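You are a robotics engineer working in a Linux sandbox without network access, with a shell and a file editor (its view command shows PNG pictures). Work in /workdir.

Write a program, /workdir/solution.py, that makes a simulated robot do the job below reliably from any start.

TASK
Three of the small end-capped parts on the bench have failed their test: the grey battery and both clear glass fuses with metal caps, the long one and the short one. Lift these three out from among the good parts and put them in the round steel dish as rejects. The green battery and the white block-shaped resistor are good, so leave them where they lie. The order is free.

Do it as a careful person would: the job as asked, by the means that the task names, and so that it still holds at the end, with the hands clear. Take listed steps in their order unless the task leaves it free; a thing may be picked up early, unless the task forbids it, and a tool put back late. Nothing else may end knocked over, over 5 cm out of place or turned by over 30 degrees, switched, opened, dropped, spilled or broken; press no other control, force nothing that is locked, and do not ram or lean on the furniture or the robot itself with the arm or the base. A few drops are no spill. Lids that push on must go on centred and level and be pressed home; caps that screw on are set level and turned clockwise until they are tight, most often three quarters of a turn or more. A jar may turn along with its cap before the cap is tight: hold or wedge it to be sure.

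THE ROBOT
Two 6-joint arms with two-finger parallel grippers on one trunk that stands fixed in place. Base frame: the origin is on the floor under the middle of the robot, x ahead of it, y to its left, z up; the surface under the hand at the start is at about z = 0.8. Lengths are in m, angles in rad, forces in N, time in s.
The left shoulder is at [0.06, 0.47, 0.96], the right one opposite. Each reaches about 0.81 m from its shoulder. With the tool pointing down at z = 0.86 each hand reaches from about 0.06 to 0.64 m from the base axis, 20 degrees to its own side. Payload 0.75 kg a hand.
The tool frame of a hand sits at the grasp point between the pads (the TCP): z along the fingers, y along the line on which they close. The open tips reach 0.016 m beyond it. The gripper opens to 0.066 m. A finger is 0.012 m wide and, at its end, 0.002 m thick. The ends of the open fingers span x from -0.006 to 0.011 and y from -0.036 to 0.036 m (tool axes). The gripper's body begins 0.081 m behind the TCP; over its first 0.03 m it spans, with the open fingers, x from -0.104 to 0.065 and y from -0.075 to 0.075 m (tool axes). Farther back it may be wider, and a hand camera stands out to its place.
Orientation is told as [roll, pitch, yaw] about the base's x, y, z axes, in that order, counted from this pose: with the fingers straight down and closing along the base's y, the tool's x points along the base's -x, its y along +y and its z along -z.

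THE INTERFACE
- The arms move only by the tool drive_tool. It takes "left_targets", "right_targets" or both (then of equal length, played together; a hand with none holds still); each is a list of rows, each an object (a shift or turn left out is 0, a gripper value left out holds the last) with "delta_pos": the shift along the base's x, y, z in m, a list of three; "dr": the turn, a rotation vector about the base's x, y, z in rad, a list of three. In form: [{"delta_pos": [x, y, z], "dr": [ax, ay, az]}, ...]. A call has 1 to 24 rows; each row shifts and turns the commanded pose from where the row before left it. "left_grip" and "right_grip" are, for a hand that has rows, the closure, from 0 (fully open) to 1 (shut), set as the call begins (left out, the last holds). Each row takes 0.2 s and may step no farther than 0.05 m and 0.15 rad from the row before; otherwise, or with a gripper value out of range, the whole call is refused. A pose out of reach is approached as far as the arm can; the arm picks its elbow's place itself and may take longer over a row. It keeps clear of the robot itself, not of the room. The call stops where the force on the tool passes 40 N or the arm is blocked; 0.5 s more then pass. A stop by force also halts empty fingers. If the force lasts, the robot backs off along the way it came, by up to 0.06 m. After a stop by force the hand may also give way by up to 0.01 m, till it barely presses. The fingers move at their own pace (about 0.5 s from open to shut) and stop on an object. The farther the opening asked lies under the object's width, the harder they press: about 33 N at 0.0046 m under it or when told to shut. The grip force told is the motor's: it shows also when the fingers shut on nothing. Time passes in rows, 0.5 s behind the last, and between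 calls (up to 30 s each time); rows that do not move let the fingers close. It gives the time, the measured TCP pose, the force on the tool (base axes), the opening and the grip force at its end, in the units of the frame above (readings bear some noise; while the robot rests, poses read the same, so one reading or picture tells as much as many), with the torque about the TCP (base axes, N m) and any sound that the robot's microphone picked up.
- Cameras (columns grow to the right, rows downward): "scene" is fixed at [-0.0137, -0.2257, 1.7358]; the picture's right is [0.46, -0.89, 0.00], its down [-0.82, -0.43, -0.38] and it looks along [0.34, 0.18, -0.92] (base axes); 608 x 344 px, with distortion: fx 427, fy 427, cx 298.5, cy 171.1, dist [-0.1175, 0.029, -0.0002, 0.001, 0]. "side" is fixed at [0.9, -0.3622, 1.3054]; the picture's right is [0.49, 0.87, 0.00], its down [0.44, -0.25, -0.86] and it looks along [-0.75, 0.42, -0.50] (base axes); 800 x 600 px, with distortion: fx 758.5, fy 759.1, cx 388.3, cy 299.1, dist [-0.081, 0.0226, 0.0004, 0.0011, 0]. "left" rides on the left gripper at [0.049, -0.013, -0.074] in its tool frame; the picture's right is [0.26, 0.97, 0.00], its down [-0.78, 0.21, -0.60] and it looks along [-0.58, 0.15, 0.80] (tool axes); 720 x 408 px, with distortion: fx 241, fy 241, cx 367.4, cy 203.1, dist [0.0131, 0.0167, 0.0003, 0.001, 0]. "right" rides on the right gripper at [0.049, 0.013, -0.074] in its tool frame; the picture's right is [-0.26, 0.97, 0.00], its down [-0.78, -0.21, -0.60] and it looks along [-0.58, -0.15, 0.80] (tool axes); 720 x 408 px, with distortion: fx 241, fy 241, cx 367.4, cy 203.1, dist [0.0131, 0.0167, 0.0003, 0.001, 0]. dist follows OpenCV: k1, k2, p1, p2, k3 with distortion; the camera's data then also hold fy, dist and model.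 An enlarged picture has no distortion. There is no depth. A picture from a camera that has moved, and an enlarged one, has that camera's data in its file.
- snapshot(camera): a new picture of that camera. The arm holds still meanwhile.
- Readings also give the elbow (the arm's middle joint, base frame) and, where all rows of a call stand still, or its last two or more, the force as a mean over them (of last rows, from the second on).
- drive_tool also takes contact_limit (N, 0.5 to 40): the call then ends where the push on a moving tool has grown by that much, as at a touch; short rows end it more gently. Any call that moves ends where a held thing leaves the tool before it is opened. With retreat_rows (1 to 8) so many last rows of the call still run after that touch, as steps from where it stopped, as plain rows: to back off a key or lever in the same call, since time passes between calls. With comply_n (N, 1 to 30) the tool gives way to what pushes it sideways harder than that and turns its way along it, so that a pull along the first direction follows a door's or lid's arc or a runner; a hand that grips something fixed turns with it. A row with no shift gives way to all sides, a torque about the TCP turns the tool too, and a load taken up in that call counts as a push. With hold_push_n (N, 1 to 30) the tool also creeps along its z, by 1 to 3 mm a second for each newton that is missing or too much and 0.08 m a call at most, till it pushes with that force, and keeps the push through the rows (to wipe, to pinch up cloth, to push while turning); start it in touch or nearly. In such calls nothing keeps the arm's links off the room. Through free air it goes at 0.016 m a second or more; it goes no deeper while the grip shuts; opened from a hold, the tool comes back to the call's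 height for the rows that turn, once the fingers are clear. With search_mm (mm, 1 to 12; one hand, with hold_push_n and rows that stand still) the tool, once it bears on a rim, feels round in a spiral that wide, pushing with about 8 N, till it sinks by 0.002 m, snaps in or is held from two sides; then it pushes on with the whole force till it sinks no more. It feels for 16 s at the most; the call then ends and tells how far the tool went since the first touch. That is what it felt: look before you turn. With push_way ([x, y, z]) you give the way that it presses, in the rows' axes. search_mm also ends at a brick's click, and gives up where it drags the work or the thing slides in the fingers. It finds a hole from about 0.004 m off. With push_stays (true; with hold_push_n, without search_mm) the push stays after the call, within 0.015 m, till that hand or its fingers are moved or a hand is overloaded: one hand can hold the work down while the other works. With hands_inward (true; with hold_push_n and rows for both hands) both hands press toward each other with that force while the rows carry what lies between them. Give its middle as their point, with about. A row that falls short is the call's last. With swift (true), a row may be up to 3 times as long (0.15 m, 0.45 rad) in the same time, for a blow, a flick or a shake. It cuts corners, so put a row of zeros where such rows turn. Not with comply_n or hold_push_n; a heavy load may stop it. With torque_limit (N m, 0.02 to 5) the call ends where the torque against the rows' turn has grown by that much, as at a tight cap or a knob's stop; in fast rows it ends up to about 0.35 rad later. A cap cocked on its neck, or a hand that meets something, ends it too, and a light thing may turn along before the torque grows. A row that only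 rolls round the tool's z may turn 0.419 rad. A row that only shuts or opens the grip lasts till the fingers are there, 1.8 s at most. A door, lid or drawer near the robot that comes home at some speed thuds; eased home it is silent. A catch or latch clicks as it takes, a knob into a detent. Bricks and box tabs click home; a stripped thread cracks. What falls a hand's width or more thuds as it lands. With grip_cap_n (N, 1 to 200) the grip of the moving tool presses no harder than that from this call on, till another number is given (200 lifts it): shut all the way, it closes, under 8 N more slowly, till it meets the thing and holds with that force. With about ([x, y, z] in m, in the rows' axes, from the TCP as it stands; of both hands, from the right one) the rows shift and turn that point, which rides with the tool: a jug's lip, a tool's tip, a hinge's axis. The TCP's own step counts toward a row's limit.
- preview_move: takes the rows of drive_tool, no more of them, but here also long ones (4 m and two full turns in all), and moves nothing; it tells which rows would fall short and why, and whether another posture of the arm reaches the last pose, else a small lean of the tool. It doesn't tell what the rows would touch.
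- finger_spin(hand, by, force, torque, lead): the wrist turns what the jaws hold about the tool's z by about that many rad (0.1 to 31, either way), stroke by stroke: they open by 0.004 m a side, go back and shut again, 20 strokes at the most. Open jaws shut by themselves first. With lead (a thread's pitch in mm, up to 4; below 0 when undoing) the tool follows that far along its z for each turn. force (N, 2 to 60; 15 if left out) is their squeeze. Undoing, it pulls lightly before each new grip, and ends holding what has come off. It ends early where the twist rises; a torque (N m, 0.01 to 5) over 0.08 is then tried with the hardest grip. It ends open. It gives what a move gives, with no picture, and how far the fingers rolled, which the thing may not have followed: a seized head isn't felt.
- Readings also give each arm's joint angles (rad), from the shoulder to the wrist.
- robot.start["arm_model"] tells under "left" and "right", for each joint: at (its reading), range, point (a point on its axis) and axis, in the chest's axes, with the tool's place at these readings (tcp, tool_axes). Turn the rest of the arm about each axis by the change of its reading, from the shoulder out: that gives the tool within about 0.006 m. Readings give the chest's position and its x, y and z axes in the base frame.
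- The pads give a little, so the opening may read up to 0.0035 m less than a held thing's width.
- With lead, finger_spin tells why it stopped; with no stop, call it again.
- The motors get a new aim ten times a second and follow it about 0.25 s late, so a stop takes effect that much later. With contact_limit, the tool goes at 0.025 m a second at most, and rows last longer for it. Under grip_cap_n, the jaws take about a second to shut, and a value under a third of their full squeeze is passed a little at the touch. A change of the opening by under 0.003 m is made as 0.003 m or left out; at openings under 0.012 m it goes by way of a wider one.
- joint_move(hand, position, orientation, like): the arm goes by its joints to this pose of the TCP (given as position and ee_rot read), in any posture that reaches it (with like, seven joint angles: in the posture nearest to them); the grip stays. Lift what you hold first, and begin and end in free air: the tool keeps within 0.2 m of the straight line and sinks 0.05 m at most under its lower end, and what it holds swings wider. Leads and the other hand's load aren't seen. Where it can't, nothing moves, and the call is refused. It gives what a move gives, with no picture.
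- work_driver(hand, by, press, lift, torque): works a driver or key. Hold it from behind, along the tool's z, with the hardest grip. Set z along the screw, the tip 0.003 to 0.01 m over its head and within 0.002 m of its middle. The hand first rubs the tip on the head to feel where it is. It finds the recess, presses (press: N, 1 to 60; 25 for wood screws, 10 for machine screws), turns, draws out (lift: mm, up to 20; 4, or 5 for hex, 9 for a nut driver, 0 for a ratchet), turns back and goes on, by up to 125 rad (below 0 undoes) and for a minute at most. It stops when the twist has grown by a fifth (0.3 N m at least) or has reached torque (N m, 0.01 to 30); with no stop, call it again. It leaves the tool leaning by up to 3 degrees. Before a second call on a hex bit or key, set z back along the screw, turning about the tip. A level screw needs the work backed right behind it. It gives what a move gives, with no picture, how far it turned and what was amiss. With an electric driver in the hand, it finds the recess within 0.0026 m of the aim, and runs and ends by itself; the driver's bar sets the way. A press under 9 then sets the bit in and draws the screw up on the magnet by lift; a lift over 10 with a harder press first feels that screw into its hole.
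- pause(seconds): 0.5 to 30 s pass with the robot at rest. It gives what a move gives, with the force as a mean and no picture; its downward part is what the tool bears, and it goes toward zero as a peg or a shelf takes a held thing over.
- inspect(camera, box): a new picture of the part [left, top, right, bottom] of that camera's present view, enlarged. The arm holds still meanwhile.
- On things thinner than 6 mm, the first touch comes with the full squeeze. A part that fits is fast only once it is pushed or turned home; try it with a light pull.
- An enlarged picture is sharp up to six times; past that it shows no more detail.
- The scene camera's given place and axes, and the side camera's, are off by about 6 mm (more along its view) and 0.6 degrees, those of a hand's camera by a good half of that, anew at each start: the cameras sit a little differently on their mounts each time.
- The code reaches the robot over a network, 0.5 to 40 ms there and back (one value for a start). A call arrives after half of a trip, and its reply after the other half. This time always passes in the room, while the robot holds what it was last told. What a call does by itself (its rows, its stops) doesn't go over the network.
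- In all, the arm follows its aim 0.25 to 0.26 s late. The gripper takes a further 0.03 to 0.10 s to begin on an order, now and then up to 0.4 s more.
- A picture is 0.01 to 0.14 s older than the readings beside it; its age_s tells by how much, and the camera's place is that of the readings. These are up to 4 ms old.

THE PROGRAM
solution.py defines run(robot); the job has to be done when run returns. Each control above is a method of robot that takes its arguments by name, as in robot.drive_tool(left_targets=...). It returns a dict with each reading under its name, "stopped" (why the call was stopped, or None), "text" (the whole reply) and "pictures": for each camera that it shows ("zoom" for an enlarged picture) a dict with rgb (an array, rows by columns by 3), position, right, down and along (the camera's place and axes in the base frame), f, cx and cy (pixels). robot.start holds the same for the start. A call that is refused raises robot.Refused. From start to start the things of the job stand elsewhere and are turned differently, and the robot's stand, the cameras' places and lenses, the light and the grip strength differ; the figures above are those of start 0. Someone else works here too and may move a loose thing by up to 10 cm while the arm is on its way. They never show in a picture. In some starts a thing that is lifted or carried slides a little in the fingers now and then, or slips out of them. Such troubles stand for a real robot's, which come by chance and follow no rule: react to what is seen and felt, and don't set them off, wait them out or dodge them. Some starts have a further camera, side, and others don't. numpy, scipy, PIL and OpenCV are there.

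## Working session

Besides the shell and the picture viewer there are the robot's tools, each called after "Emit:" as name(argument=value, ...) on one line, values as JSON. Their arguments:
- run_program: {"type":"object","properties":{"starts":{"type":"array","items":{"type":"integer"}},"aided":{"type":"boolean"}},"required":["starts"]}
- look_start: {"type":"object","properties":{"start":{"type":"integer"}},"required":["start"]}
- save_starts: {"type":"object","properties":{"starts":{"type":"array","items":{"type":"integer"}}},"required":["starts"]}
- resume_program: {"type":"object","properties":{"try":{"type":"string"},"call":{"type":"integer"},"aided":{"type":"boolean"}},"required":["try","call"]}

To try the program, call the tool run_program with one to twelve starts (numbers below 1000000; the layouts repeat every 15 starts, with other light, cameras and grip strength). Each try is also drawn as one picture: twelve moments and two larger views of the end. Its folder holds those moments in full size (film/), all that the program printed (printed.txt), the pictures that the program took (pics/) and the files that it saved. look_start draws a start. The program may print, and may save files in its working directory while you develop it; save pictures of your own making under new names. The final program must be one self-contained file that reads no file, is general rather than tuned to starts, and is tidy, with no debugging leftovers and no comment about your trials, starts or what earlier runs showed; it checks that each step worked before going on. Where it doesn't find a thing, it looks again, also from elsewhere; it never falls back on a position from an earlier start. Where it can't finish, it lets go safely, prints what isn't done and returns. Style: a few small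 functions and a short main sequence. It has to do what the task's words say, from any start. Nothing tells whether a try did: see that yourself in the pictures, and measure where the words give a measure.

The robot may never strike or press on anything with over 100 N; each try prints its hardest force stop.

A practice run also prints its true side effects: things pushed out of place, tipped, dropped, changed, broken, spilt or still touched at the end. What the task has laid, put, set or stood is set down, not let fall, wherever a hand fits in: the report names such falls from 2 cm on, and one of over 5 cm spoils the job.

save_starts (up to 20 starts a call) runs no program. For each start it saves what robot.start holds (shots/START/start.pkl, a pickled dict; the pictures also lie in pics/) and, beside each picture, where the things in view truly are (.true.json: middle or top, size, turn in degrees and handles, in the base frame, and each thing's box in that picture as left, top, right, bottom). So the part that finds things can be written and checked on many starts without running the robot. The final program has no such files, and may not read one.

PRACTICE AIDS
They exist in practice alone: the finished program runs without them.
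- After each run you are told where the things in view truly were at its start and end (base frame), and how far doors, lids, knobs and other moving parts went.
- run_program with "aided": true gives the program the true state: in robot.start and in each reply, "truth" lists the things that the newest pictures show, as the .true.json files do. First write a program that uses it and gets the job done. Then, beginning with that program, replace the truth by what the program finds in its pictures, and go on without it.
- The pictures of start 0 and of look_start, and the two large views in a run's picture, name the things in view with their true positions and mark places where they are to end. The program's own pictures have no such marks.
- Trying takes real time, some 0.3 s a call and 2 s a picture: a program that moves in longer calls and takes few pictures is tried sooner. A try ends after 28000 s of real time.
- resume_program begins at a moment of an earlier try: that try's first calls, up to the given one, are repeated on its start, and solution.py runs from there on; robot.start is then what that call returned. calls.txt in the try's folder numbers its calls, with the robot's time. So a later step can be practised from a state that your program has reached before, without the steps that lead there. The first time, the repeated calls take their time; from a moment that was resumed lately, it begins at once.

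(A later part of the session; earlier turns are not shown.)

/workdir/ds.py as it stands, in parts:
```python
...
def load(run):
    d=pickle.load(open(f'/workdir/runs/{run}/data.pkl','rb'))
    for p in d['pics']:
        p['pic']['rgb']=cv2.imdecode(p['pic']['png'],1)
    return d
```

```bash
cd /workdir && cat src/c_move.py && cat src/d_job.py && cat src/z_dev.py
```

```text
# ---------------------------------------------------------------- moving

class Arm:
    """One arm, steered by its readings because its soft joints do not stop where they are told."""

    def __init__(self, robot, side):
        self.robot, self.side, self.reading = robot, side, robot.start
        shoulder = np.add(robot.start["chest position"], robot.start["arm_model"][side]["point"][1])
        self.shoulder, self.shoulder_z = shoulder[:2], shoulder[2]
        self.tip_in_camera = None
        self.load = None                # the part last gripped and where it lay

    def read(self, name):
        return np.array(self.reading[f"{self.side}_{name}"])

    @property
    def axes(self):
        return Rotation.from_euler("xyz", self.read("ee_rot")).as_matrix() @ TOOL_DOWN

    @property
    def tip(self):
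        return self.read("position") + self.axes @ FINGERTIP

    @property
    def push(self):
        return self.read("wrist_force")[2]

    def holds(self, part):
        return max(part.width - 0.005, 0.0015) < self.read("opening") < part.width + 0.004

    def bearing(self, xy):
        return np.arctan2(*(xy - self.shoulder)[::-1])

    def lean(self, xy, z=CARRY_Z):
        """How far the tool has to lean outward for the fingertips to reach this place."""
        upright = np.sqrt(WRIST_REACH ** 2 - (z + HAND_LENGTH - self.shoulder_z) ** 2)
        return np.arcsin(np.clip((np.linalg.norm(xy - self.shoulder, axis=-1) - upright) / HAND_LENGTH, 0, 0.6))

    def axes_at(self, xy, z, yaw):
        """Tool axes for this place, with the fingers closing across the yaw."""
        bearing = self.bearing(xy)
        yaw = bearing + (yaw - bearing + np.pi / 2) % np.pi - np.pi / 2
        lean = Rotation.from_rotvec(self.lean(xy, z) * np.array([np.sin(bearing), -np.cos(bearing), 0]))
        return (lean * Rotation.from_euler("z", yaw)).as_matrix() @ TOOL_DOWN

    def drive(self, shift=(0, 0, 0), turn=(0, 0, 0), speed=0.05, **options):
        rows = int(np.clip(np.ceil(max(np.linalg.norm(shift) / (0.2 * speed), np.linalg.norm(turn) / 0.13)), 1, 24))
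        row = {"delta_pos": (np.array(shift) / rows).tolist(), "dr": (np.array(turn) / rows).tolist()}
        self.reading = self.robot.drive_tool(**{f"{self.side}_targets": [row] * rows}, **options)
        if self.reading["stopped"]:
            raise Mishap(f"{self.side} arm: {self.reading['stopped']}")

    def open_to(self, opening):
        self.drive(**{f"{self.side}_grip": 1 - opening / MAX_OPENING}, grip_cap_n=GRIP_FORCE)

    def step_to(self, tip, axes, speed):
        shift = np.array(tip) - axes @ FINGERTIP - self.read("position")
        self.drive(shift, Rotation.from_matrix(axes @ self.axes.T).as_rotvec(), speed)

    def move_to(self, xy, z, yaw, within=0.003, speed=0.05, tries=4):
        for _ in range(tries):
            self.step_to([*xy, z], self.axes_at(xy, z, yaw), speed)
            if np.linalg.norm(self.tip - [*xy, z]) < within:
                return
        if np.linalg.norm(self.tip - [*xy, z]) > within + 0.02:
            raise Mishap(f"the {self.side} arm does not get to its place")

    def rise_to(self, z):
        """Go up to at least this height; the joints' friction swallows the first part of the way."""
        xy, axes = self.tip[:2], self.axes
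        for _ in range(8):
            if self.tip[2] > z - 0.004:
                return
            self.step_to([*xy, z + 0.002], axes, 0.06)
        raise Mishap(f"the {self.side} arm does not rise")

    def touch_down(self, xy, yaw, surface):
        """Sink in short steps until the hand meets something, then ease off; tells whether that was the surface."""
        axes = self.axes_at(xy, surface, yaw)
        free_pushes, pending, landed = [], 0.0, False
        while not landed and self.tip[2] > surface - 0.012 and pending < 0.032 and self.push < MAX_PUSH:
            height = self.tip[2]
            step = 0.005 if height > surface + 0.011 else 0.003
            self.step_to([*(xy + self.tip[:2]) / 2, height - step], axes, 0.025)
            sunk = height - self.tip[2]
            if sunk > 0.4 * step:
                free_pushes, pending = free_pushes + [self.push], 0.0
            else:
                pending += step - sunk
                firm = self.push > np.median(free_pushes or 8) + 4
                landed = self.tip[2] < surface + 0.007 and (firm or pending > 0.008)
        self.ease_off(pending)
        return surface - 0.012 < self.tip[2] < surface + 0.008

    def ease_off(self, pending):
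        """Take the push off the surface without lifting, so that the fingers can slide on it."""
        height = self.tip[2]
        for rise in (pending + 0.002, 0.003, 0.003, 0.003):
            if self.push > 1 and self.tip[2] < height + 0.0004:
                self.drive((0, 0, rise))

    def park(self):
        """Go out to the side, clear of the fixed camera's view."""
        xy = np.array([0.3, self.shoulder[1] * 1.3])
        if np.linalg.norm(self.tip[:2] - xy) > 0.05:
            self.rise_to(CARRY_Z + 0.03)
            self.move_to(xy, PARK_Z, 0.0, within=0.04, speed=0.2)

    def find_own_fingertips(self):
        """Learn where the fingertips are for the hand's camera, which sits a little differently each time."""
        self.open_to(0.03)
        self.drive()
        picture = snapshot(self.robot, self.side)
        seen = find_fingertips(picture, self.tip, self.axes, self.read("opening"))
        self.tip_in_camera = camera_axes(picture) @ (seen - picture["position"])

    def look(self, xy, radius, z):
        """Top view from the hand's camera, shifted so that the fingertips it shows lie where they are read."""
        picture = dict(snapshot(self.robot, self.side))
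        picture["position"] = self.tip - self.tip_in_camera @ camera_axes(picture)
        return TopView([picture], around(xy, radius), z)


# ---------------------------------------------------------------- picking and placing

def sight_from_hand(arm, part, xy, radius):
    """The part as the hand's camera shows it, if it lies within the radius."""
    sight = find_part(arm.look(xy, radius + part.length / 2 + 0.02, BENCH_Z + part.width / 2), part)
    return sight if sight.score > PART_SCORE and np.linalg.norm(sight.xy - xy) < radius else None


def line_up(arm, part, sight):
    """Come down over the part in stages, looking each time, until it lies right under the open fingers."""
    lowest = BENCH_Z + part.width + 0.01
    arm.open_to(MAX_OPENING)
    arm.move_to(sight.xy, HOVER_Z, sight.yaw, within=0.03, speed=0.17)
    for height in (CARRY_Z + 0.015, CARRY_Z + 0.015, lowest + 0.02, lowest, lowest, lowest):
        arm.move_to(sight.xy, height, sight.yaw, tries=3)
        sight = sight_from_hand(arm, part, sight.xy, 0.06 if height > CARRY_Z else 0.02)
        if sight is None:
            raise Mishap(f"the {part.name} is not where it was seen")
        if arm.read("opening") > part.width + 0.03:
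            arm.open_to(part.width + 0.018)
        if height == lowest and np.linalg.norm(sight.xy - arm.tip[:2]) < 0.003:
            break
    if np.linalg.norm(sight.xy - arm.tip[:2]) > 0.006:
        raise Mishap(f"the fingers do not line up with the {part.name}")
    return sight


def pick_up(arm, part, sight):
    """Grip the part with the fingertips resting lightly on the bench, and lift it."""
    sight = line_up(arm, part, sight)
    if not arm.touch_down(sight.xy, sight.yaw, BENCH_Z):
        raise Mishap(f"the fingers do not get down beside the {part.name}")
    between = sight_from_hand(arm, part, sight.xy, 0.03)
    if between and np.linalg.norm(between.xy - arm.tip[:2]) > 0.004 + 0.15 * part.length:
        raise Mishap(f"the {part.name} is not between the fingers")
    arm.load = part, sight
    arm.open_to(0.0)
    arm.drive()
    if not arm.holds(part):
        arm.open_to(part.width + 0.018)
        raise Mishap(f"the fingers missed the {part.name}")
    arm.rise_to(CARRY_Z)


def carry_to(arm, part, xy, yaw):
    """Carry the part just clear of the dish's rim, setting the height right again before the last stretch."""
    height = CARRY_Z + part.length / 2 * np.sin(arm.lean(xy))
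    way = xy - arm.tip[:2]
    if np.linalg.norm(way) > 0.17:
        arm.move_to(xy - 0.12 * way / np.linalg.norm(way), height, yaw, within=0.04, speed=0.11)
    arm.move_to(xy, height, yaw, within=0.008, speed=0.1)
    if not arm.holds(part):
        raise Mishap(f"the {part.name} slipped out")


def set_down(arm, part, xy, yaw, surface):
    """Lower the held part until it rests, let go and draw the fingers up."""
    resting = surface + part.length / 2 * np.sin(arm.lean(xy, surface))
    arm.move_to(xy, resting + 0.014, yaw, within=0.005, tries=2)
    arm.touch_down(xy, yaw, resting)
    if arm.tip[2] > resting + 0.018:
        raise Mishap(f"something is in the way under the {part.name}")
    arm.open_to(part.width + 0.014)
    arm.load = None
    arm.rise_to(CARRY_Z)


def carry_over_dish(arm, part, dish, offset):
    """Bring the part over its spot in the dish, making sure from there that the dish is still in place."""
    for _ in range(4):
        carry_to(arm, part, dish + offset, arm.bearing(dish))
        sight = find_dish(arm.look(dish, 0.14, DISH_RIM_Z))
        if sight.score < HIDDEN_DISH_SCORE:
            break
        if np.linalg.norm(sight.xy - dish) < 0.01:
            return sight.xy + offset
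        dish = sight.xy
    raise Mishap("the dish is not where it was seen")


def clear_hands(arms):
    """Lay a part that is still held back where it came from, and take both arms out of the way."""
    for arm in arms:
        if arm.load and arm.holds(arm.load[0]):
            part, origin = arm.load
            arm.rise_to(max(arm.tip[2] + 0.01, CARRY_Z))
            carry_to(arm, part, origin.xy, origin.yaw)
            set_down(arm, part, origin.xy, origin.yaw, BENCH_Z)
        arm.park()


# ---------------------------------------------------------------- planning

def spot_in_dish(arm, part, scene):
    """Offset from the dish's centre of the roomiest place for the part on its floor."""
    view = dish_floor(scene.pictures, scene.dish)
    off_centre = np.linalg.norm(view.xy - scene.dish, axis=-1)
    free = ~detail(view.light) & (off_centre < DISH_FLOOR_RADIUS)
    along = [(x, 0) for x in np.linspace(-part.length / 2, part.length / 2, 5)]
    room = sampler(clearance(free), 0.001)(along, arm.bearing(scene.dish)).min(0)
    worth = np.minimum(room, 0.022) - 0.03 * arm.lean(view.xy) - 0.05 * off_centre - (off_centre > 0.033)
    return view.xy[view.best(worth)] - scene.dish


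def relay_spot(bench, giver, taker):
    """Free place on the mat where one hand can leave a part for the other."""
    room = np.minimum(clearance(bench.mat > 0.3), 0.055)
    worth = room - 0.03 * giver.lean(bench.xy) - 0.1 * taker.lean(bench.xy) - 0.02 * abs(bench.xy[..., 1])
    worth -= np.maximum(giver.lean(bench.xy), taker.lean(bench.xy)) > MAX_LEAN
    return bench.xy[bench.best(worth)]


def choose_arms(arms, sight, dish):
    """The arm that picks the part up and the one that puts it in the dish; the same one where it can."""
    def effort(pair):
        picker, placer = pair
        across = abs(np.sin(sight.yaw - picker.bearing(sight.xy)))
        leans = picker.lean(sight.xy, BENCH_Z), placer.lean(dish)
        return leans[0] * (1 + 4 * across) + 0.5 * leans[1] + 0.6 * (picker is not placer) + 9 * (max(leans) > MAX_LEAN)
    return min(((picker, placer) for picker in arms for placer in arms), key=effort)


def search(arms, guess, find, z, enough):
    """Look for a thing with the hands' cameras, first at the best guess and then all over the bench."""
    for xy in (guess, *SEARCH_PLACES):
        arm, other = sorted(arms, key=lambda arm: np.linalg.norm(xy - arm.shoulder))
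        if arm.lean(xy) < MAX_LEAN:
            other.park()
            arm.open_to(MAX_OPENING)
            arm.move_to(xy, HOVER_Z, 0.0, within=0.03, speed=0.17)
            sight = find(arm.look(xy, 0.16, z))
            if sight.score > enough:
                clear_hands(arms)
                return sight
    return None


# ---------------------------------------------------------------- the job

def survey(robot, arms):
    """The bench and the dish, seen with both arms out of the way."""
    clear_hands(arms)
    for arm in arms:
        if arm.tip_in_camera is None:
            arm.find_own_fingertips()
    pictures = close_ups(robot, "scene", BENCH_AREA, 4)
    dish = find_dish(TopView(pictures, BENCH_AREA, DISH_RIM_Z))
    if dish.score < DISH_SCORE:
        dish = search(arms, dish.xy, find_dish, DISH_RIM_Z, DISH_SCORE)
    return Scene(pictures, TopView(pictures, BENCH_AREA, BENCH_Z + 0.005), dish.xy) if dish else None


def next_reject(arms, bench, order, placed):
    """The first reject that lies on the bench, and where; those that are missing are searched for."""
    sights = {part: find_part(bench, part) for part in order}
    for part, sight in sights.items():
        if sight.score > PART_SCORE:
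            return part, sight
    for part in (part for part in order if part not in placed):
        sight = search(arms, sights[part].xy, lambda view: find_part(view, part), BENCH_Z + part.width / 2, PART_SCORE)
        if sight:
            return part, sight
    return None, None


def move_part(arms, scene, part, sight):
    """Take the part to the dish, or into the reach of the hand that can."""
    picker, placer = choose_arms(arms, sight, scene.dish)
    if picker is placer:
        offset = spot_in_dish(picker, part, scene)
        pick_up(picker, part, sight)
        xy = carry_over_dish(picker, part, scene.dish, offset)
        set_down(picker, part, xy, picker.bearing(xy), DISH_FLOOR_Z)
    else:
        xy = relay_spot(scene.bench, picker, placer)
        pick_up(picker, part, sight)
        carry_to(picker, part, xy, 0.0)
        set_down(picker, part, xy, 0.0, BENCH_Z)


def run(robot):
    arms = [Arm(robot, side) for side in ("left", "right")]
    placed, moves = set(), dict.fromkeys(REJECTS, 0)
    scene = part = None
    for round_ in range(MAX_ROUNDS + 1):
        try:
            before, scene = scene, survey(robot, arms)
            if scene and part and something_new_in_dish(before, scene):
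                placed.add(part)
            if scene is None or round_ == MAX_ROUNDS:
                break
            part, sight = next_reject(arms, scene.bench, sorted(REJECTS, key=lambda part: moves[part] // 3), placed)
            if part is None:
                break
            placed.discard(part)
            moves[part] += 1
            move_part(arms, scene, part, sight)
        except (Mishap, robot.Refused) as trouble:
            print(f"Looking again: {trouble}.")
    try:
        clear_hands(arms)
    except (Mishap, robot.Refused) as trouble:
        print(f"The hands are not clear: {trouble}.")
    missing = [part.name for part in REJECTS if part not in placed]
    print(f"Not done: not seen to arrive in the dish: {', '.join(missing)}." if missing
          else "The grey battery and both fuses lie in the dish.")


# ---- development logging (not part of the final program)
import pickle as _pk, functools as _ft
_DATA=dict(pics=[],ev=[]); _STACK=[]; _LINES=[]; _T=[0]; _TR={}
def _log(*a): _LINES.append('%6.1f '%_T[0]+' '.join(str(x) for x in a))
class _Spy:
    def __init__(s,r): s._r=r; s.start=r.start; s.Refused=r.Refused; s.n=0
    def __getattr__(s,name):
        f=getattr(s._r,name)
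        def g(**k):
            r=f(**k); s.n+=1
            for t in r.get('truth',[]):
                if any(w in t['name'] for w in ['cell','fuse','dish','resistor']):
                    o=_TR.get(t['name'])
                    if o is None or np.linalg.norm(np.subtract(o['centre'],t['centre']))>0.0025: _log('      TRUTH',t['name'],t['centre'],t['yaw'],t.get('tilt')); _TR[t['name']]=t
            if 'time_s' in r: _T[0]=r['time_s']
            if name=='drive_tool':
                h='left' if 'left_targets' in k else 'right'; rows=k[h+'_targets']
                _log(' #%d'%s.n,'/'.join(_STACK[-2:]),h[0],'d',np.round(np.sum([x['delta_pos'] for x in rows],0)*1e3,1).tolist(),r[h+'_position'],r[h+'_ee_rot'],'F',r[h+'_wrist_force'],'op',r[h+'_opening'],r[h+'_gripper_force'],r['stopped'] or '',' '.join(l for l in r['text'].split('\n') if 'sound' in l or 'heard' in l))
            for c,p in r.get('pictures',{}).items():
                q=dict(p); q['png']=cv2.imencode('.png',q.pop('rgb'))[1]
                _DATA['pics'].append(dict(n=s.n,t=_T[0],tag='/'.join(_STACK),cam=k.get('camera'),zoom=c=='zoom',pic=q,truth=dict(_TR)))
            return r
        return g
def _fmt(x):
    if isinstance(x,Sight): return 'xy %s yaw %.0f score %.2f'%(np.round(x.xy,4).tolist(),np.degrees(x.yaw),x.score)
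    if isinstance(x,np.ndarray) and x.size<5: return np.round(x,4).tolist()
    return x if isinstance(x,(bool,np.bool_,str,float,type(None))) else type(x).__name__
def _wrap(f,show):
    @_ft.wraps(f)
    def g(*a,**k):
        _STACK.append(f.__name__)
        try:
            r=f(*a,**k)
            if show:
                part=[x.name for x in a if isinstance(x,Part)]
                _log('*','/'.join(_STACK[-2:]),*part,_fmt(r),*(['tip',_fmt(a[0].tip)] if a and isinstance(a[0],Arm) else []))
                _DATA['ev'].append(dict(f=f.__name__,stack=list(_STACK),part=part,npic=len(_DATA['pics']),t=_T[0],res=tuple(r) if isinstance(r,Sight) else _fmt(r),area=[a[0].xy[0,0],a[0].xy[-1,-1]] if isinstance(a[0],TopView) else None,tip=a[0].tip if isinstance(a[0],Arm) else None))
            return r
        except Mishap as e:
            if not getattr(e,'seen',0): _log('! MISHAP',e); e.seen=1
            raise
        finally: _STACK.pop()
    return g
for _n,_f in list(globals().items()):
    if type(_f).__name__=='function' and not _n.startswith('_') and _f.__module__==run.__module__ and _n not in ('run','project','grid','around','ramp','hollows','sampler','camera_axes','colour_layers','snapshot','enlarged','match_part','clearance','detail','dish_floor','disc','battery_fit','fuse_fit'):
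        globals()[_n]=_wrap(_f,_n.startswith(('find_','spot','relay','sight','move_part','something','search')))
for _n in ('touch_down','ease_off','park','rise_to','find_own_fingertips','open_to'): setattr(Arm,_n,_wrap(getattr(Arm,_n),_n=='touch_down'))
_run=run
def run(robot):
    try: _run(_Spy(robot))
    finally:
        open('log.txt','w').write('\n'.join(_LINES)+'\n'); _pk.dump(_DATA,open('data.pkl','wb'))
```

```bash
cd /workdir && ls && ls runs 2>/dev/null | head -50; cat t10.py; cat t17.py; cat ev.py; cat t9.py; cat t14.py
```

```text
build.sh
collect.py
ds.py
ev.py
mont.py
pics
runs
see.py
shots
solution.py
src
src_v1
start0
t1.py
t10.py
t11.py
t12.py
t13.py
t14.py
t15.py
t16.py
t17.py
t2.py
t3.py
t4.py
t5.py
t6.py
t7.py
t8.py
t9.py
truth.py
v
vis0.py
002_start0
003_start0
003_start1
003_start3
003_start6
004_start0
004_start3
004_start5
004_start6
005_start1
005_start2
005_start4
005_start7
005_start8
005_start9
# hand-camera dish margins
from ev import *
for run in runs(sys.argv[1:]):
    d=load(run); o=[]
    for p in [p for p in d['pics'] if 'carry_over_dish' in p['tag'] and p['cam']!='scene'][:7]:
        c=np.array(p['truth']['steel parts dish']['centre'][:2]); v=TopView([p['pic']],around(c,0.19),DISH_RIM_Z)
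        got={}; orig=v.best; v.best=lambda s:(got.setdefault('s',s),orig(s))[1]; s=find_dish(v)
        far=np.linalg.norm(v.xy-s.xy,axis=-1)>0.025
        o.append('%.2f/%.2f d%.0f'%(s.score,got['s'][far].max(),1e3*np.linalg.norm(s.xy-c)))
    print(run,' | '.join(o))
from ev import *; from mont import mont; from t5 import rgbview,g
ims=[]
for run,ks in [('005_start2',[0,1,2]),('005_start4',[2]),('005_start8',[1])]:
    d=load(run); Q=[p for p in d['pics'] if 'carry_over_dish' in p['tag'] and p['cam']!='scene']
    for k in ks:
        p=Q[k]; c=np.array(p['truth']['steel parts dish']['centre'][:2]); A=around(c,0.13); v=TopView([p['pic']],A,DISH_RIM_Z); s=find_dish(v)
        im=rgbview([p['pic']],A,DISH_RIM_Z); q=(s.xy-A[0])/CELL; cv2.circle(im,(int(q[1]),int(q[0])),int(0.074/CELL),(0,255,255),1); ims+=[im,g(v.blueness+0.4)]
mont(ims,'v/m.png',6,300,300)
# survey evaluation over all runs
from ds import *; from see import *; import sys,glob,os,copy
N={'grey battery':'grey penlight cell','long fuse':'long glass fuse','short fuse':'short glass fuse'}
def surveys(d):
    out=[]; cur=None
    for p in d['pics']:
        if p['tag'].endswith('close_ups') or p['tag']=='tile':
            if not p['zoom']: cur=None; continue
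            if cur is None: cur=[]; out.append(cur)
            cur.append(p)
        else: cur=None
    return out
def runs(pat): return [r.split('/')[1] for p in pat for r in sorted(glob.glob(f'runs/{p}/data.pkl'))]
def indish(T,n): return np.linalg.norm(np.subtract(T[n]['centre'][:2],T['steel parts dish']['centre'][:2]))<0.065 and T[n]['centre'][2]>0.812
# margins of the survey detector: true score, best false score
from ev import *
import see
def scoremaps(view):
    out={}
    for part in REJECTS:
        got={}
        orig=view.best
        view.best=lambda s:(got.setdefault('s',s),orig(s))[1]
        find_part(view,part); del view.best
        out[part]=got['s']
    return out
def job(run):
    d=load(run); S=surveys(d); lines=[]
    for s in ([S[0],S[-1]] if len(S)>1 else S):
        T=s[-1]['truth']; pics=[p['pic'] for p in s]; v=TopView(pics,BENCH_AREA,BENCH_Z+0.005); M=scoremaps(v); o=[]
        for part in REJECTS:
            c=np.array(T[N[part.name]]['centre'][:2]); near=np.linalg.norm(v.xy-c,axis=-1)<0.03; m=M[part]
            if indish(T,N[part.name]): near[:]=False
            f=np.where(near,-9,m); i=np.unravel_index(f.argmax(),f.shape)
            who=min(T,key=lambda n:np.linalg.norm(v.xy[i]-T[n]['centre'][:2])); who=who[:6] if np.linalg.norm(v.xy[i]-T[who]['centre'][:2])<0.04 else '%.2f,%.2f'%tuple(v.xy[i])
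            o.append('%s/%.2f %-10s'%('%.2f'%m[near].max() if near.any() else ' -  ',f.max(),who if f.max()>0.3 else ''))
        lines.append(' '.join(o))
    return '%-13s'%run+' || '.join(lines)
if __name__=='__main__':
    from multiprocessing import Pool
    cv2.setNumThreads(1)
    print('\n'.join(Pool(2).map(job,runs(sys.argv[1:]))))
# hand-camera margins: true score while lining up, best false score of any part in the same pictures
from ev import *; from t9 import scoremaps
def job(run):
    d=load(run); tr=[]; fa=[]; err=[]
    for e in d['ev']:
        if e['f']=='sight_from_hand' and e['stack'][-2]=='line_up':
            part=[p for p in REJECTS if p.name==e['part'][0]][0]; p=d['pics'][e['npic']-1]; T=p['truth']
            v=TopView([p['pic']],around(e['tip'][:2],0.1),0.8+part.width/2); M=scoremaps(v)
            for q in REJECTS:
                near=np.linalg.norm(v.xy-T[N[q.name]]['centre'][:2],axis=-1)<0.025
                if indish(T,N[q.name]): near[:]=False
                if q is part and np.linalg.norm(e['tip'][:2]-T[N[q.name]]['centre'][:2])<0.03: tr.append((round(float(M[q][near].max()),2),q.name[0],e['npic']-1))
                fa.append((round(float(M[q][~near].max()),2),q.name[0],e['npic']-1))
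    return '%-13s true %s false %s'%(run,' '.join('%.2f%s@%d'%x for x in sorted(tr)[:3]),' '.join('%.2f%s@%d'%x for x in sorted(fa)[:-4:-1]))
if __name__=='__main__':
    from multiprocessing import Pool
    cv2.setNumThreads(1); print('\n'.join(Pool(2).map(job,runs(sys.argv[1:]))))
```

```bash
cd /workdir && time python3 t9.py '004*' '005*' && time python3 t14.py '004*' '005*' && python3 t10.py '004*' '005*'
```

```text
004_start0   0.97/0.43 cement     0.95/0.00            0.99/0.00            ||  -  /0.41 cement      -  /0.00             -  /0.00           
004_start3   0.97/0.30 0.54,-0.15 0.99/0.01            1.00/0.04            ||  -  /0.32 0.54,-0.15  -  /0.02             -  /0.06           
004_start5   0.95/0.19            0.92/0.01            0.79/0.01            ||  -  /0.20             -  /0.01             -  /0.01           
004_start6   0.96/0.21            0.96/0.01            0.93/0.01            ||  -  /0.21             -  /0.02             -  /0.01           
005_start1   0.96/0.24            0.85/0.00            0.79/0.00            ||  -  /0.21             -  /0.00             -  /0.00           
005_start2   0.98/0.35 0.48,-0.17 1.00/0.00            0.99/0.00            ||  -  /0.35 0.48,-0.17  -  /0.00             -  /0.00           
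005_start4   0.97/0.24            0.94/0.01            0.86/0.02            ||  -  /0.22             -  /0.01             -  /0.01           
005_start7   0.92/0.17            0.79/0.00            0.92/0.00            ||  -  /0.19             -  /0.00             -  /0.00           
005_start8   0.99/0.15            1.00/0.00            0.84/0.04            ||  -  /0.15             -  /0.00             -  /0.06           
005_start9   0.97/0.22            0.94/0.00            0.91/0.00            ||  -  /0.21             -  /0.00             -  /0.00           
004_start0    true 0.80l@44 0.81s@66 0.83s@64 false 0.11g@43 0.11g@42 0.10g@44
004_start3    true 0.86g@18 0.87g@38 0.92g@20 false 0.18g@224 0.18g@105 0.17g@38
004_start5    true 0.83l@19 0.84l@18 0.86l@20 false 0.76g@120 0.61g@121 0.60g@122
004_start6    true 0.96g@40 0.97g@38 0.97g@39 false 0.11g@99 0.11g@80 0.10g@98
005_start1    true 0.78l@56 0.82l@38 0.89l@57 false 0.45g@17 0.15g@19 0.14g@18
005_start2    true 0.86g@18 0.89g@19 0.90g@17 false 0.11g@40 0.10g@41 0.10g@39
005_start4    true 0.87g@19 0.88s@125 0.90g@20 false 0.18g@16 0.13g@99 0.12g@172
005_start7    true 0.95g@15 0.97g@30 0.98g@31 false 0.10g@49 0.10g@48 0.09g@50
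005_start8    true 0.72s@53 0.74s@55 0.80s@54 false 0.11g@37 0.11g@17 0.10g@36
005_start9    true 0.94g@19 0.96g@18 0.98g@16 false 0.20g@55 0.11g@38 0.11g@37
004_start0 0.37/0.15 d4 | 0.36/0.15 d4 | 0.45/0.18 d3 | 0.38/0.12 d5 | 0.37/0.11 d4
004_start3 0.33/0.13 d6 | 0.37/0.14 d6 | 0.43/0.16 d4 | 0.45/0.19 d5 | 0.50/0.23 d4 | 0.56/0.20 d2
004_start5 0.33/0.16 d6 | 0.41/0.15 d7 | 0.38/0.14 d8
004_start6 0.46/0.15 d10 | 0.41/0.15 d11 | 0.63/0.15 d8 | 0.47/0.16 d9 | 0.53/0.15 d4 | 0.58/0.11 d8
005_start1 0.38/0.15 d1 | 0.39/0.16 d1 | 0.43/0.15 d3 | 0.44/0.15 d5 | 0.50/0.15 d2
005_start2 0.26/0.18 d27 | 0.21/0.17 d19 | 0.23/0.19 d15 | 0.42/0.15 d17 | 0.41/0.15 d18 | 0.43/0.14 d18 | 0.44/0.13 d18
005_start4 0.40/0.17 d15 | 0.41/0.21 d16 | 0.20/0.16 d10 | 0.18/0.15 d15 | 0.19/0.16 d8 | 0.18/0.15 d8 | 0.19/0.16 d8
005_start7 0.38/0.14 d8 | 0.45/0.18 d9 | 0.37/0.14 d9
005_start8 0.30/0.15 d6 | 0.27/0.16 d8 | 0.44/0.19 d3 | 0.38/0.17 d8
005_start9 0.46/0.16 d5 | 0.46/0.20 d4 | 0.37/0.16 d2
real	1m7.900s
user	1m24.984s
sys	0m15.117s

real	0m18.024s
user	0m28.201s
sys	0m1.096s
```

```bash
cd /workdir && python3 t17.py; cat ds.py mont.py; sed -n 1,20p t5.py
```

```text
import pickle,cv2,numpy as np,glob
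def load(run):
    d=pickle.load(open(f'/workdir/runs/{run}/data.pkl','rb'))
    for p in d['pics']:
        p['pic']['rgb']=cv2.imdecode(p['pic']['png'],1)
    return d
import sys,cv2,numpy as np
def mont(files,out,cols=2,w=720,h=408):
    ims=[]
    for f in files:
        im=cv2.imread(f) if isinstance(f,str) else f
        s=min(w/im.shape[1],h/im.shape[0]); im=cv2.resize(im,None,fx=s,fy=s,interpolation=cv2.INTER_AREA if s<1 else cv2.INTER_CUBIC)
        c=np.zeros((h,w,3),np.uint8); c[:im.shape[0],:im.shape[1]]=im[:h,:w]
        if isinstance(f,str): cv2.putText(c,'/'.join(f.split('/')[-3:]).replace('pics/',''),(4,14),0,0.45,(0,255,255),1)
        ims.append(c)
    while len(ims)%cols: ims.append(np.zeros((h,w,3),np.uint8))
    cv2.imwrite(out,np.vstack([np.hstack(ims[i:i+cols]) for i in range(0,len(ims),cols)]))
if __name__=='__main__':
    mont(sys.argv[4:],sys.argv[1],int(sys.argv[2]),int(sys.argv[3]),int(int(sys.argv[3])*408/720))
from ds import *; from mont import mont; from see import *
def rgbview(pics,area,z):
    pts=grid(area,CELL,z); out=np.zeros(pts.shape,np.uint8); inset=np.zeros(pts.shape[:2])
    for p in pics:
        uv=project(p,pts); m=np.minimum(uv,np.array(p['rgb'].shape[1::-1])-1-uv).min(-1); t=m>inset
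        out[t]=cv2.remap(p['rgb'],uv,None,1)[t]; inset[t]=m[t]
    return out[...,::-1].copy()
g=lambda x:cv2.cvtColor((np.clip(x,0,1)*255).astype(np.uint8),cv2.COLOR_GRAY2BGR)
if __name__=='__main__':
    d=load('004_start3'); P=d['pics']; ims=[]
    S=[p for p in P if p['tag']=='survey/close_ups' and p['zoom']]; S=[p['pic'] for p in S if p['t']==S[0]['t']]
    H=[p for p in P if 'sight_from_hand' in p['tag']][:4]
    c=np.array([0.265,-0.04]); A=around(c,0.07); part=REJECTS[0]
    for pics in [S]+[[h['pic']] for h in H]:
        v=TopView(pics,A,0.807); contrast=hollows(v.blueness,part.width+0.012); shine=hollows(-v.light,0.005)
        like=ramp(contrast+0.1*shine,0.035,0.1)*ramp(v.light-shine,0.6,0.45)*v.lit*v.plain
        print(find_part(v,part))
        ims+=[rgbview(pics,A,0.807),g(v.mat),g(like),g(v.light/2+0.6),g(v.blueness+0.3)]
    mont(ims,'v/m.png',5,240,240)
```

View /workdir/v/m.png

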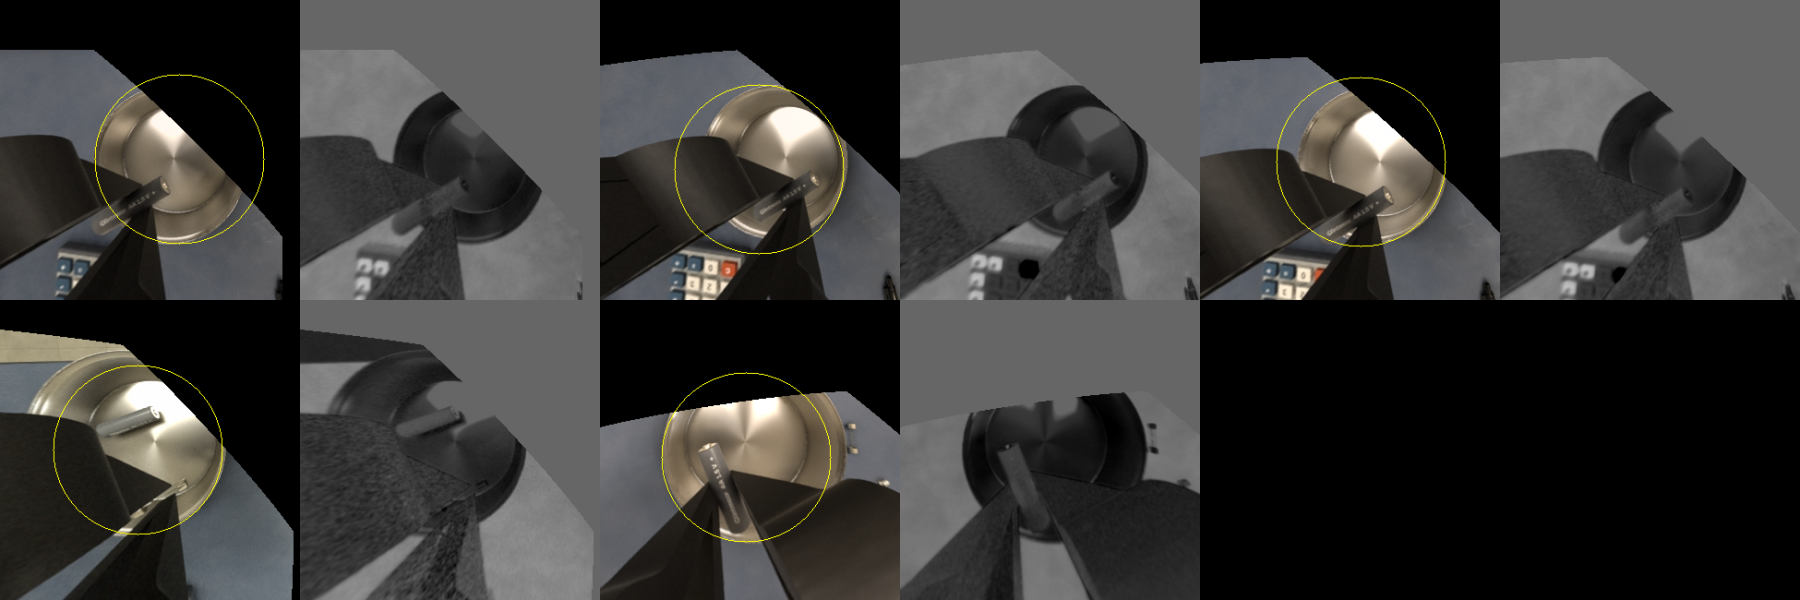

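```bash
cd /workdir && python3 - <<'E'
import json,glob
for s in range(20):
    f=glob.glob(f'shots/{s}/pics/*scene.true.json')+glob.glob(f'shots/{s}/*scene.true.json')
    if not f: print(s,'none'); continue
    T=json.load(open(f[0])); T=T if isinstance(T,list) else T.get('things',T)
    o=[]
    for t in T:
        if any(w in t['name'] for w in ['dish','cell','fuse','resistor']): o.append('%s %s %s'%(t['name'][:7],t['size'],t['centre'] if 'dish' in t['name'] else ''))
    print(s,' | '.join(o))
E
grep -n "carry_over_dish" runs/005_start2/log.txt | head -30
```

```text
0 grey pe [0.05, 0.014, 0.014]  | steel p [0.15, 0.146, 0.042] [0.317, -0.208, 0.821] | long gl [0.032, 0.006, 0.006]  | short g [0.02, 0.005, 0.005]  | green p [0.05, 0.014, 0.014]  | cement  [0.09, 0.01, 0.009] 
1 grey pe [0.05, 0.014, 0.014]  | steel p [0.15, 0.146, 0.042] [0.431, 0.056, 0.821] | long gl [0.032, 0.006, 0.006]  | short g [0.02, 0.005, 0.005]  | green p [0.05, 0.014, 0.014]  | cement  [0.09, 0.01, 0.009] 
2 grey pe [0.05, 0.014, 0.014]  | steel p [0.15, 0.146, 0.042] [0.353, -0.029, 0.821] | long gl [0.032, 0.006, 0.006]  | short g [0.02, 0.005, 0.005]  | green p [0.05, 0.014, 0.014]  | cement  [0.09, 0.01, 0.009] 
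3 grey pe [0.05, 0.014, 0.014]  | steel p [0.15, 0.146, 0.042] [0.35, -0.339, 0.821] | long gl [0.032, 0.006, 0.006]  | short g [0.02, 0.005, 0.005]  | green p [0.05, 0.014, 0.014]  | cement  [0.09, 0.01, 0.009] 
4 grey pe [0.05, 0.014, 0.014]  | steel p [0.15, 0.146, 0.042] [0.342, -0.093, 0.821] | long gl [0.032, 0.006, 0.006]  | short g [0.02, 0.005, 0.005]  | green p [0.05, 0.014, 0.014]  | cement  [0.09, 0.01, 0.009] 
5 grey pe [0.05, 0.014, 0.014]  | steel p [0.15, 0.146, 0.042] [0.407, -0.217, 0.821] | long gl [0.032, 0.006, 0.006]  | short g [0.02, 0.005, 0.005]  | green p [0.05, 0.014, 0.014]  | cement  [0.09, 0.01, 0.009] 
6 grey pe [0.05, 0.014, 0.014]  | steel p [0.15, 0.146, 0.042] [0.394, -0.11, 0.821] | long gl [0.032, 0.006, 0.006]  | short g [0.02, 0.005, 0.005]  | green p [0.05, 0.014, 0.014]  | cement  [0.09, 0.01, 0.009] 
7 grey pe [0.05, 0.014, 0.014]  | steel p [0.15, 0.146, 0.042] [0.323, -0.299, 0.821] | long gl [0.032, 0.006, 0.006]  | short g [0.02, 0.005, 0.005]  | green p [0.05, 0.014, 0.014]  | cement  [0.09, 0.01, 0.009] 
8 grey pe [0.05, 0.014, 0.014]  | steel p [0.15, 0.146, 0.042] [0.328, -0.35, 0.821] | long gl [0.032, 0.006, 0.006]  | short g [0.02, 0.005, 0.005]  | green p [0.05, 0.014, 0.014]  | cement  [0.09, 0.01, 0.009] 
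9 grey pe [0.05, 0.014, 0.014]  | steel p [0.15, 0.146, 0.042] [0.423, -0.308, 0.821] | long gl [0.032, 0.006, 0.006]  | short g [0.02, 0.005, 0.005]  | green p [0.05, 0.014, 0.014]  | cement  [0.09, 0.01, 0.009] 
10 grey pe [0.05, 0.014, 0.014]  | steel p [0.15, 0.146, 0.042] [0.275, -0.255, 0.821] | long gl [0.032, 0.006, 0.006]  | short g [0.02, 0.005, 0.005]  | green p [0.05, 0.014, 0.014]  | cement  [0.09, 0.01, 0.009] 
11 grey pe [0.05, 0.014, 0.014]  | steel p [0.15, 0.146, 0.042] [0.395, -0.077, 0.821] | long gl [0.032, 0.006, 0.006]  | short g [0.02, 0.005, 0.005]  | green p [0.05, 0.014, 0.014]  | cement  [0.09, 0.01, 0.009] 
12 grey pe [0.05, 0.014, 0.014]  | steel p [0.15, 0.146, 0.042] [0.333, -0.088, 0.821] | long gl [0.032, 0.006, 0.006]  | short g [0.02, 0.005, 0.005]  | green p [0.05, 0.014, 0.014]  | cement  [0.09, 0.01, 0.009] 
13 grey pe [0.05, 0.014, 0.014]  | steel p [0.15, 0.146, 0.042] [0.399, -0.086, 0.821] | long gl [0.032, 0.006, 0.006]  | short g [0.02, 0.005, 0.005]  | green p [0.05, 0.014, 0.014]  | cement  [0.09, 0.01, 0.009] 
14 grey pe [0.05, 0.014, 0.014]  | steel p [0.15, 0.146, 0.042] [0.337, -0.053, 0.821] | long gl [0.032, 0.006, 0.006]  | short g [0.02, 0.005, 0.005]  | green p [0.05, 0.014, 0.014]  | cement  [0.09, 0.01, 0.009] 
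15 grey pe [0.05, 0.014, 0.014]  | steel p [0.15, 0.146, 0.042] [0.317, -0.208, 0.821] | long gl [0.032, 0.006, 0.006]  | short g [0.02, 0.005, 0.005]  | green p [0.05, 0.014, 0.014]  | cement  [0.09, 0.01, 0.009] 
16 grey pe [0.05, 0.014, 0.014]  | steel p [0.15, 0.146, 0.042] [0.431, 0.056, 0.821] | long gl [0.032, 0.006, 0.006]  | short g [0.02, 0.005, 0.005]  | green p [0.05, 0.014, 0.014]  | cement  [0.09, 0.01, 0.009] 
17 grey pe [0.05, 0.014, 0.014]  | steel p [0.15, 0.146, 0.042] [0.353, -0.029, 0.821] | long gl [0.032, 0.006, 0.006]  | short g [0.02, 0.005, 0.005]  | green p [0.05, 0.014, 0.014]  | cement  [0.09, 0.01, 0.009] 
18 grey pe [0.05, 0.014, 0.014]  | steel p [0.15, 0.146, 0.042] [0.35, -0.339, 0.821] | long gl [0.032, 0.006, 0.006]  | short g [0.02, 0.005, 0.005]  | green p [0.05, 0.014, 0.014]  | cement  [0.09, 0.01, 0.009] 
19 grey pe [0.05, 0.014, 0.014]  | steel p [0.15, 0.146, 0.042] [0.342, -0.093, 0.821] | long gl [0.032, 0.006, 0.006]  | short g [0.02, 0.005, 0.005]  | green p [0.05, 0.014, 0.014]  | cement  [0.09, 0.01, 0.009] 
57:  45.0  #51 carry_over_dish/carry_to l d [113.1, -319.3, 4.1] [0.3825, -0.0293, 0.8811] [0.035, -0.105, -1.043] F [-13.9, 23.3, -1.3] op 0.0131 16.1  
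58:  45.0 * carry_over_dish/find_dish xy [0.3604, -0.0012] yaw 0 score 0.26
60:  46.0  #53 carry_over_dish/carry_to l d [1.3, 37.9, -5.1] [0.381, 0.0091, 0.8551] [0.009, 0.03, -1.002] F [16.5, -23.2, -3.7] op 0.0131 16.3  
62:  47.0  #54 carry_over_dish/carry_to l d [2.8, -0.5, 20.9] [0.3829, 0.0091, 0.8729] [-0.005, 0.009, -1.002] F [3.3, -7.0, -5.1] op 0.0131 16.1  
63:  47.0 * carry_over_dish/find_dish xy [0.3696, -0.02] yaw 0 score 0.21
65:  48.0  #56 carry_over_dish/carry_to l d [9.7, -18.8, 4.2] [0.3957, -0.0108, 0.8995] [0.004, -0.074, -1.007] F [-16.1, 22.9, -3.6] op 0.0131 16.5  
67:  48.9  #57 carry_over_dish/carry_to l d [-3.1, 1.1, -22.4] [0.3932, -0.0101, 0.8819] [-0.002, -0.047, -1.007] F [2.5, -2.3, 4.4] op 0.0131 16.1  
68:  48.9 * carry_over_dish/find_dish xy [0.3628, -0.0172] yaw 0 score 0.23
132:  98.9  #112 carry_over_dish/carry_to l d [80.2, -441.9, 3.9] [0.3381, -0.0573, 0.8792] [0.021, -0.084, -1.042] F [-11.8, 23.9, -2.0] op 0.0048 17.0  
133:  98.9 * carry_over_dish/find_dish xy [0.366, -0.018] yaw 0 score 0.42
135: 100.0  #114 carry_over_dish/carry_to l d [3.9, 21.3, -2.9] [0.3382, -0.0375, 0.8633] [0.007, -0.003, -1.016] F [8.4, -18.0, -0.3] op 0.0048 17.3  
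137: 100.7  #115 carry_over_dish/carry_to l d [3.8, 1.5, 13.0] [0.341, -0.0329, 0.864] [-0.002, 0.012, -1.004] F [2.4, -4.5, -7.2] op 0.0048 16.5  
139: 101.4  #116 carry_over_dish/carry_to l d [1.0, -3.1, 12.3] [0.3423, -0.0357, 0.877] [-0.003, -0.014, -1.009] F [1.9, -3.8, -5.7] op 0.0048 17.2  
140: 101.4 * carry_over_dish/find_dish xy [0.3656, -0.0168] yaw 0 score 0.41
237: 179.3  #207 carry_over_dish/carry_to l d [-67.5, -89.3, -21.8] [0.3506, -0.0146, 0.8763] [-0.052, 0.004, -1.023] F [-13.9, 22.0, -1.3] op 0.0051 16.2  
238: 179.3 * carry_over_dish/find_dish xy [0.3692, -0.0212] yaw 0 score 0.43
240: 180.1  #209 carry_over_dish/carry_to l d [4.3, 15.2, -0.3] [0.3505, 0.0012, 0.857] [-0.011, 0.032, -1.023] F [14.7, -24.3, -2.4] op 0.0051 16.9  
242: 180.9  #210 carry_over_dish/carry_to l d [4.4, -0.6, 19.0] [0.3545, 0.0003, 0.8744] [0.002, 0.002, -1.011] F [6.5, -10.8, -5.5] op 0.0051 16.8  
243: 180.9 * carry_over_dish/find_dish xy [0.3672, -0.0168] yaw 0 score 0.45
```

```bash
cd /workdir && sed -n 44,90p runs/005_start2/log.txt | cut -c1-200
```

```text
  34.7  #43 pick_up/touch_down l d [-0.1, 0.0, -3.0] [0.2673, 0.289, 0.8159] [0.002, 0.002, -1.887] F [-0.7, 2.5, 23.4] op 0.0326 2.7  
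  35.4  #44 touch_down/ease_off l d [0.0, 0.0, 5.0] [0.267, 0.289, 0.8157] [0.0, 0.002, -1.887] F [2.4, -0.7, 9.3] op 0.032 0.2  
  36.1  #45 touch_down/ease_off l d [0.0, 0.0, 3.0] [0.2659, 0.29, 0.8157] [-0.007, 0.004, -1.885] F [1.4, -0.3, -3.9] op 0.032 0.0  
  36.1 * pick_up/touch_down True tip [0.267, 0.2939, 0.7997]
  36.1 * sight_from_hand/find_part grey battery xy [0.268, 0.292] yaw 72 score 0.51
  36.1 * pick_up/sight_from_hand grey battery xy [0.268, 0.292] yaw 72 score 0.51 tip [0.267, 0.2939, 0.7997]
  37.7  #47 pick_up/open_to l d [0.0, 0.0, 0.0] [0.2644, 0.2902, 0.8157] [-0.011, 0.005, -1.885] F [4.2, -1.9, 0.1] op 0.0131 16.5  
  38.4  #48 move_part/pick_up l d [0.0, 0.0, 0.0] [0.2644, 0.2902, 0.8156] [-0.011, 0.005, -1.885] F [3.1, -2.0, 0.4] op 0.0131 16.1  
  38.4       TRUTH grey penlight cell [0.256, 0.284, 0.862] 77.0 2
  40.4  #49 pick_up/rise_to l d [0.0, 0.0, 60.4] [0.2618, 0.2915, 0.8699] [-0.026, 0.012, -1.887] F [0.0, -0.3, -9.5] op 0.0131 16.1  
  40.4       TRUTH grey penlight cell [0.258, 0.283, 0.868] 77.0 2
  41.1  #50 pick_up/rise_to l d [2.6, -1.3, 6.1] [0.2643, 0.2908, 0.8762] [-0.018, 0.009, -1.883] F [0.2, -1.0, -9.0] op 0.0131 16.4  
  41.1       TRUTH grey penlight cell [0.373, -0.036, 0.876] 123.0 7
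  45.0  #51 carry_over_dish/carry_to l d [113.1, -319.3, 4.1] [0.3825, -0.0293, 0.8811] [0.035, -0.105, -1.043] F [-13.9, 23.3, -1.3] op 0.0131 16.1  
  45.0 * carry_over_dish/find_dish xy [0.3604, -0.0012] yaw 0 score 0.26
  45.0       TRUTH grey penlight cell [0.371, 0.002, 0.849] 125.0 3
  46.0  #53 carry_over_dish/carry_to l d [1.3, 37.9, -5.1] [0.381, 0.0091, 0.8551] [0.009, 0.03, -1.002] F [16.5, -23.2, -3.7] op 0.0131 16.3  
  46.0       TRUTH grey penlight cell [0.373, 0.002, 0.868] 125.0 2
  47.0  #54 carry_over_dish/carry_to l d [2.8, -0.5, 20.9] [0.3829, 0.0091, 0.8729] [-0.005, 0.009, -1.002] F [3.3, -7.0, -5.1] op 0.0131 16.1  
  47.0 * carry_over_dish/find_dish xy [0.3696, -0.02] yaw 0 score 0.21
  47.0       TRUTH grey penlight cell [0.386, -0.017, 0.894] 125.0 5
  48.0  #56 carry_over_dish/carry_to l d [9.7, -18.8, 4.2] [0.3957, -0.0108, 0.8995] [0.004, -0.074, -1.007] F [-16.1, 22.9, -3.6] op 0.0131 16.5  
  48.0       TRUTH grey penlight cell [0.384, -0.017, 0.877] 125.0 4
  48.9  #57 carry_over_dish/carry_to l d [-3.1, 1.1, -22.4] [0.3932, -0.0101, 0.8819] [-0.002, -0.047, -1.007] F [2.5, -2.3, 4.4] op 0.0131 16.1  
  48.9 * carry_over_dish/find_dish xy [0.3628, -0.0172] yaw 0 score 0.23
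  48.9       TRUTH grey penlight cell [0.377, -0.015, 0.844] 127.0 2
  50.3  #59 move_part/set_down l d [-7.0, 2.9, -31.9] [0.3866, -0.0082, 0.8502] [0.0, -0.012, -0.976] F [3.5, -3.0, 4.9] op 0.0131 16.3  
  50.3       TRUTH grey penlight cell [0.376, -0.014, 0.838] 127.0 2
  51.3  #60 set_down/touch_down l d [-0.2, 0.5, -5.0] [0.3853, -0.0066, 0.8435] [0.002, -0.009, -0.97] F [4.1, -4.6, 4.0] op 0.0131 15.8  
  51.3       TRUTH grey penlight cell [0.376, -0.015, 0.834] 127.0 2
  52.2  #61 set_down/touch_down l d [0.4, -0.3, -5.0] [0.3859, -0.0075, 0.8402] [0.002, -0.01, -0.97] F [0.2, -1.9, 4.5] op 0.0131 16.2  
  52.2       TRUTH grey penlight cell [0.376, -0.015, 0.831] 127.0 2
  53.0  #62 set_down/touch_down l d [0.1, 0.2, -3.0] [0.3855, -0.0077, 0.8364] [0.0, -0.007, -0.97] F [-0.2, 1.3, 4.0] op 0.0131 16.8  
  53.7  #63 set_down/touch_down l d [0.3, 0.3, -3.0] [0.3856, -0.0082, 0.8343] [0.0, -0.01, -0.97] F [2.0, -4.2, 4.4] op 0.0131 16.0  
  53.7       TRUTH grey penlight cell [0.376, -0.014, 0.825] 127.0 2
  54.5  #64 set_down/touch_down l d [0.3, 0.5, -3.0] [0.3853, -0.0068, 0.831] [0.0, -0.009, -0.97] F [1.9, -4.1, 3.7] op 0.0131 15.6  
  54.5       TRUTH grey penlight cell [0.375, -0.014, 0.821] 127.0 2
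  55.2  #65 set_down/touch_down l d [0.4, -0.2, -3.0] [0.3851, -0.0069, 0.827] [0.0, -0.005, -0.97] F [-3.8, 5.7, 5.8] op 0.0131 16.2  
  55.2       TRUTH grey penlight cell [0.377, -0.016, 0.821] 127.0 2
  56.1  #66 set_down/touch_down l d [0.5, -0.1, -3.0] [0.3862, -0.0083, 0.8265] [0.0, -0.016, -0.977] F [8.4, -12.7, 11.9] op 0.0131 16.3  
  56.8  #67 touch_down/ease_off l d [0.0, 0.0, 4.5] [0.3862, -0.0084, 0.8265] [0.0, -0.017, -0.976] F [4.1, -6.0, 4.7] op 0.0131 16.4  
  57.6  #68 touch_down/ease_off l d [0.0, 0.0, 3.0] [0.3859, -0.008, 0.8266] [-0.002, -0.014, -0.976] F [-11.1, 13.7, 0.2] op 0.0131 16.6  
  57.6 * set_down/touch_down True tip [0.3838, -0.0049, 0.8105]
  58.5  #69 set_down/open_to l d [0.0, 0.0, 0.0] [0.3833, -0.0094, 0.8272] [-0.005, -0.014, -0.979] F [3.7, -8.6, 4.8] op 0.0278 0.0  
  60.4  #70 set_down/rise_to l d [0.0, 0.0, 68.9] [0.3834, -0.0043, 0.8706] [-0.004, 0.028, -0.977] F [-0.9, -1.1, -7.6] op 0.0282 0.1  
  61.5  #71 set_down/rise_to l d [-0.1, -5.1, 25.5] [0.3871, -0.0096, 0.899] [-0.003, -0.014, -0.978] F [11.0, -15.5, -2.1] op 0.0282 0.1  
  61.5 * move_part grey battery None
```

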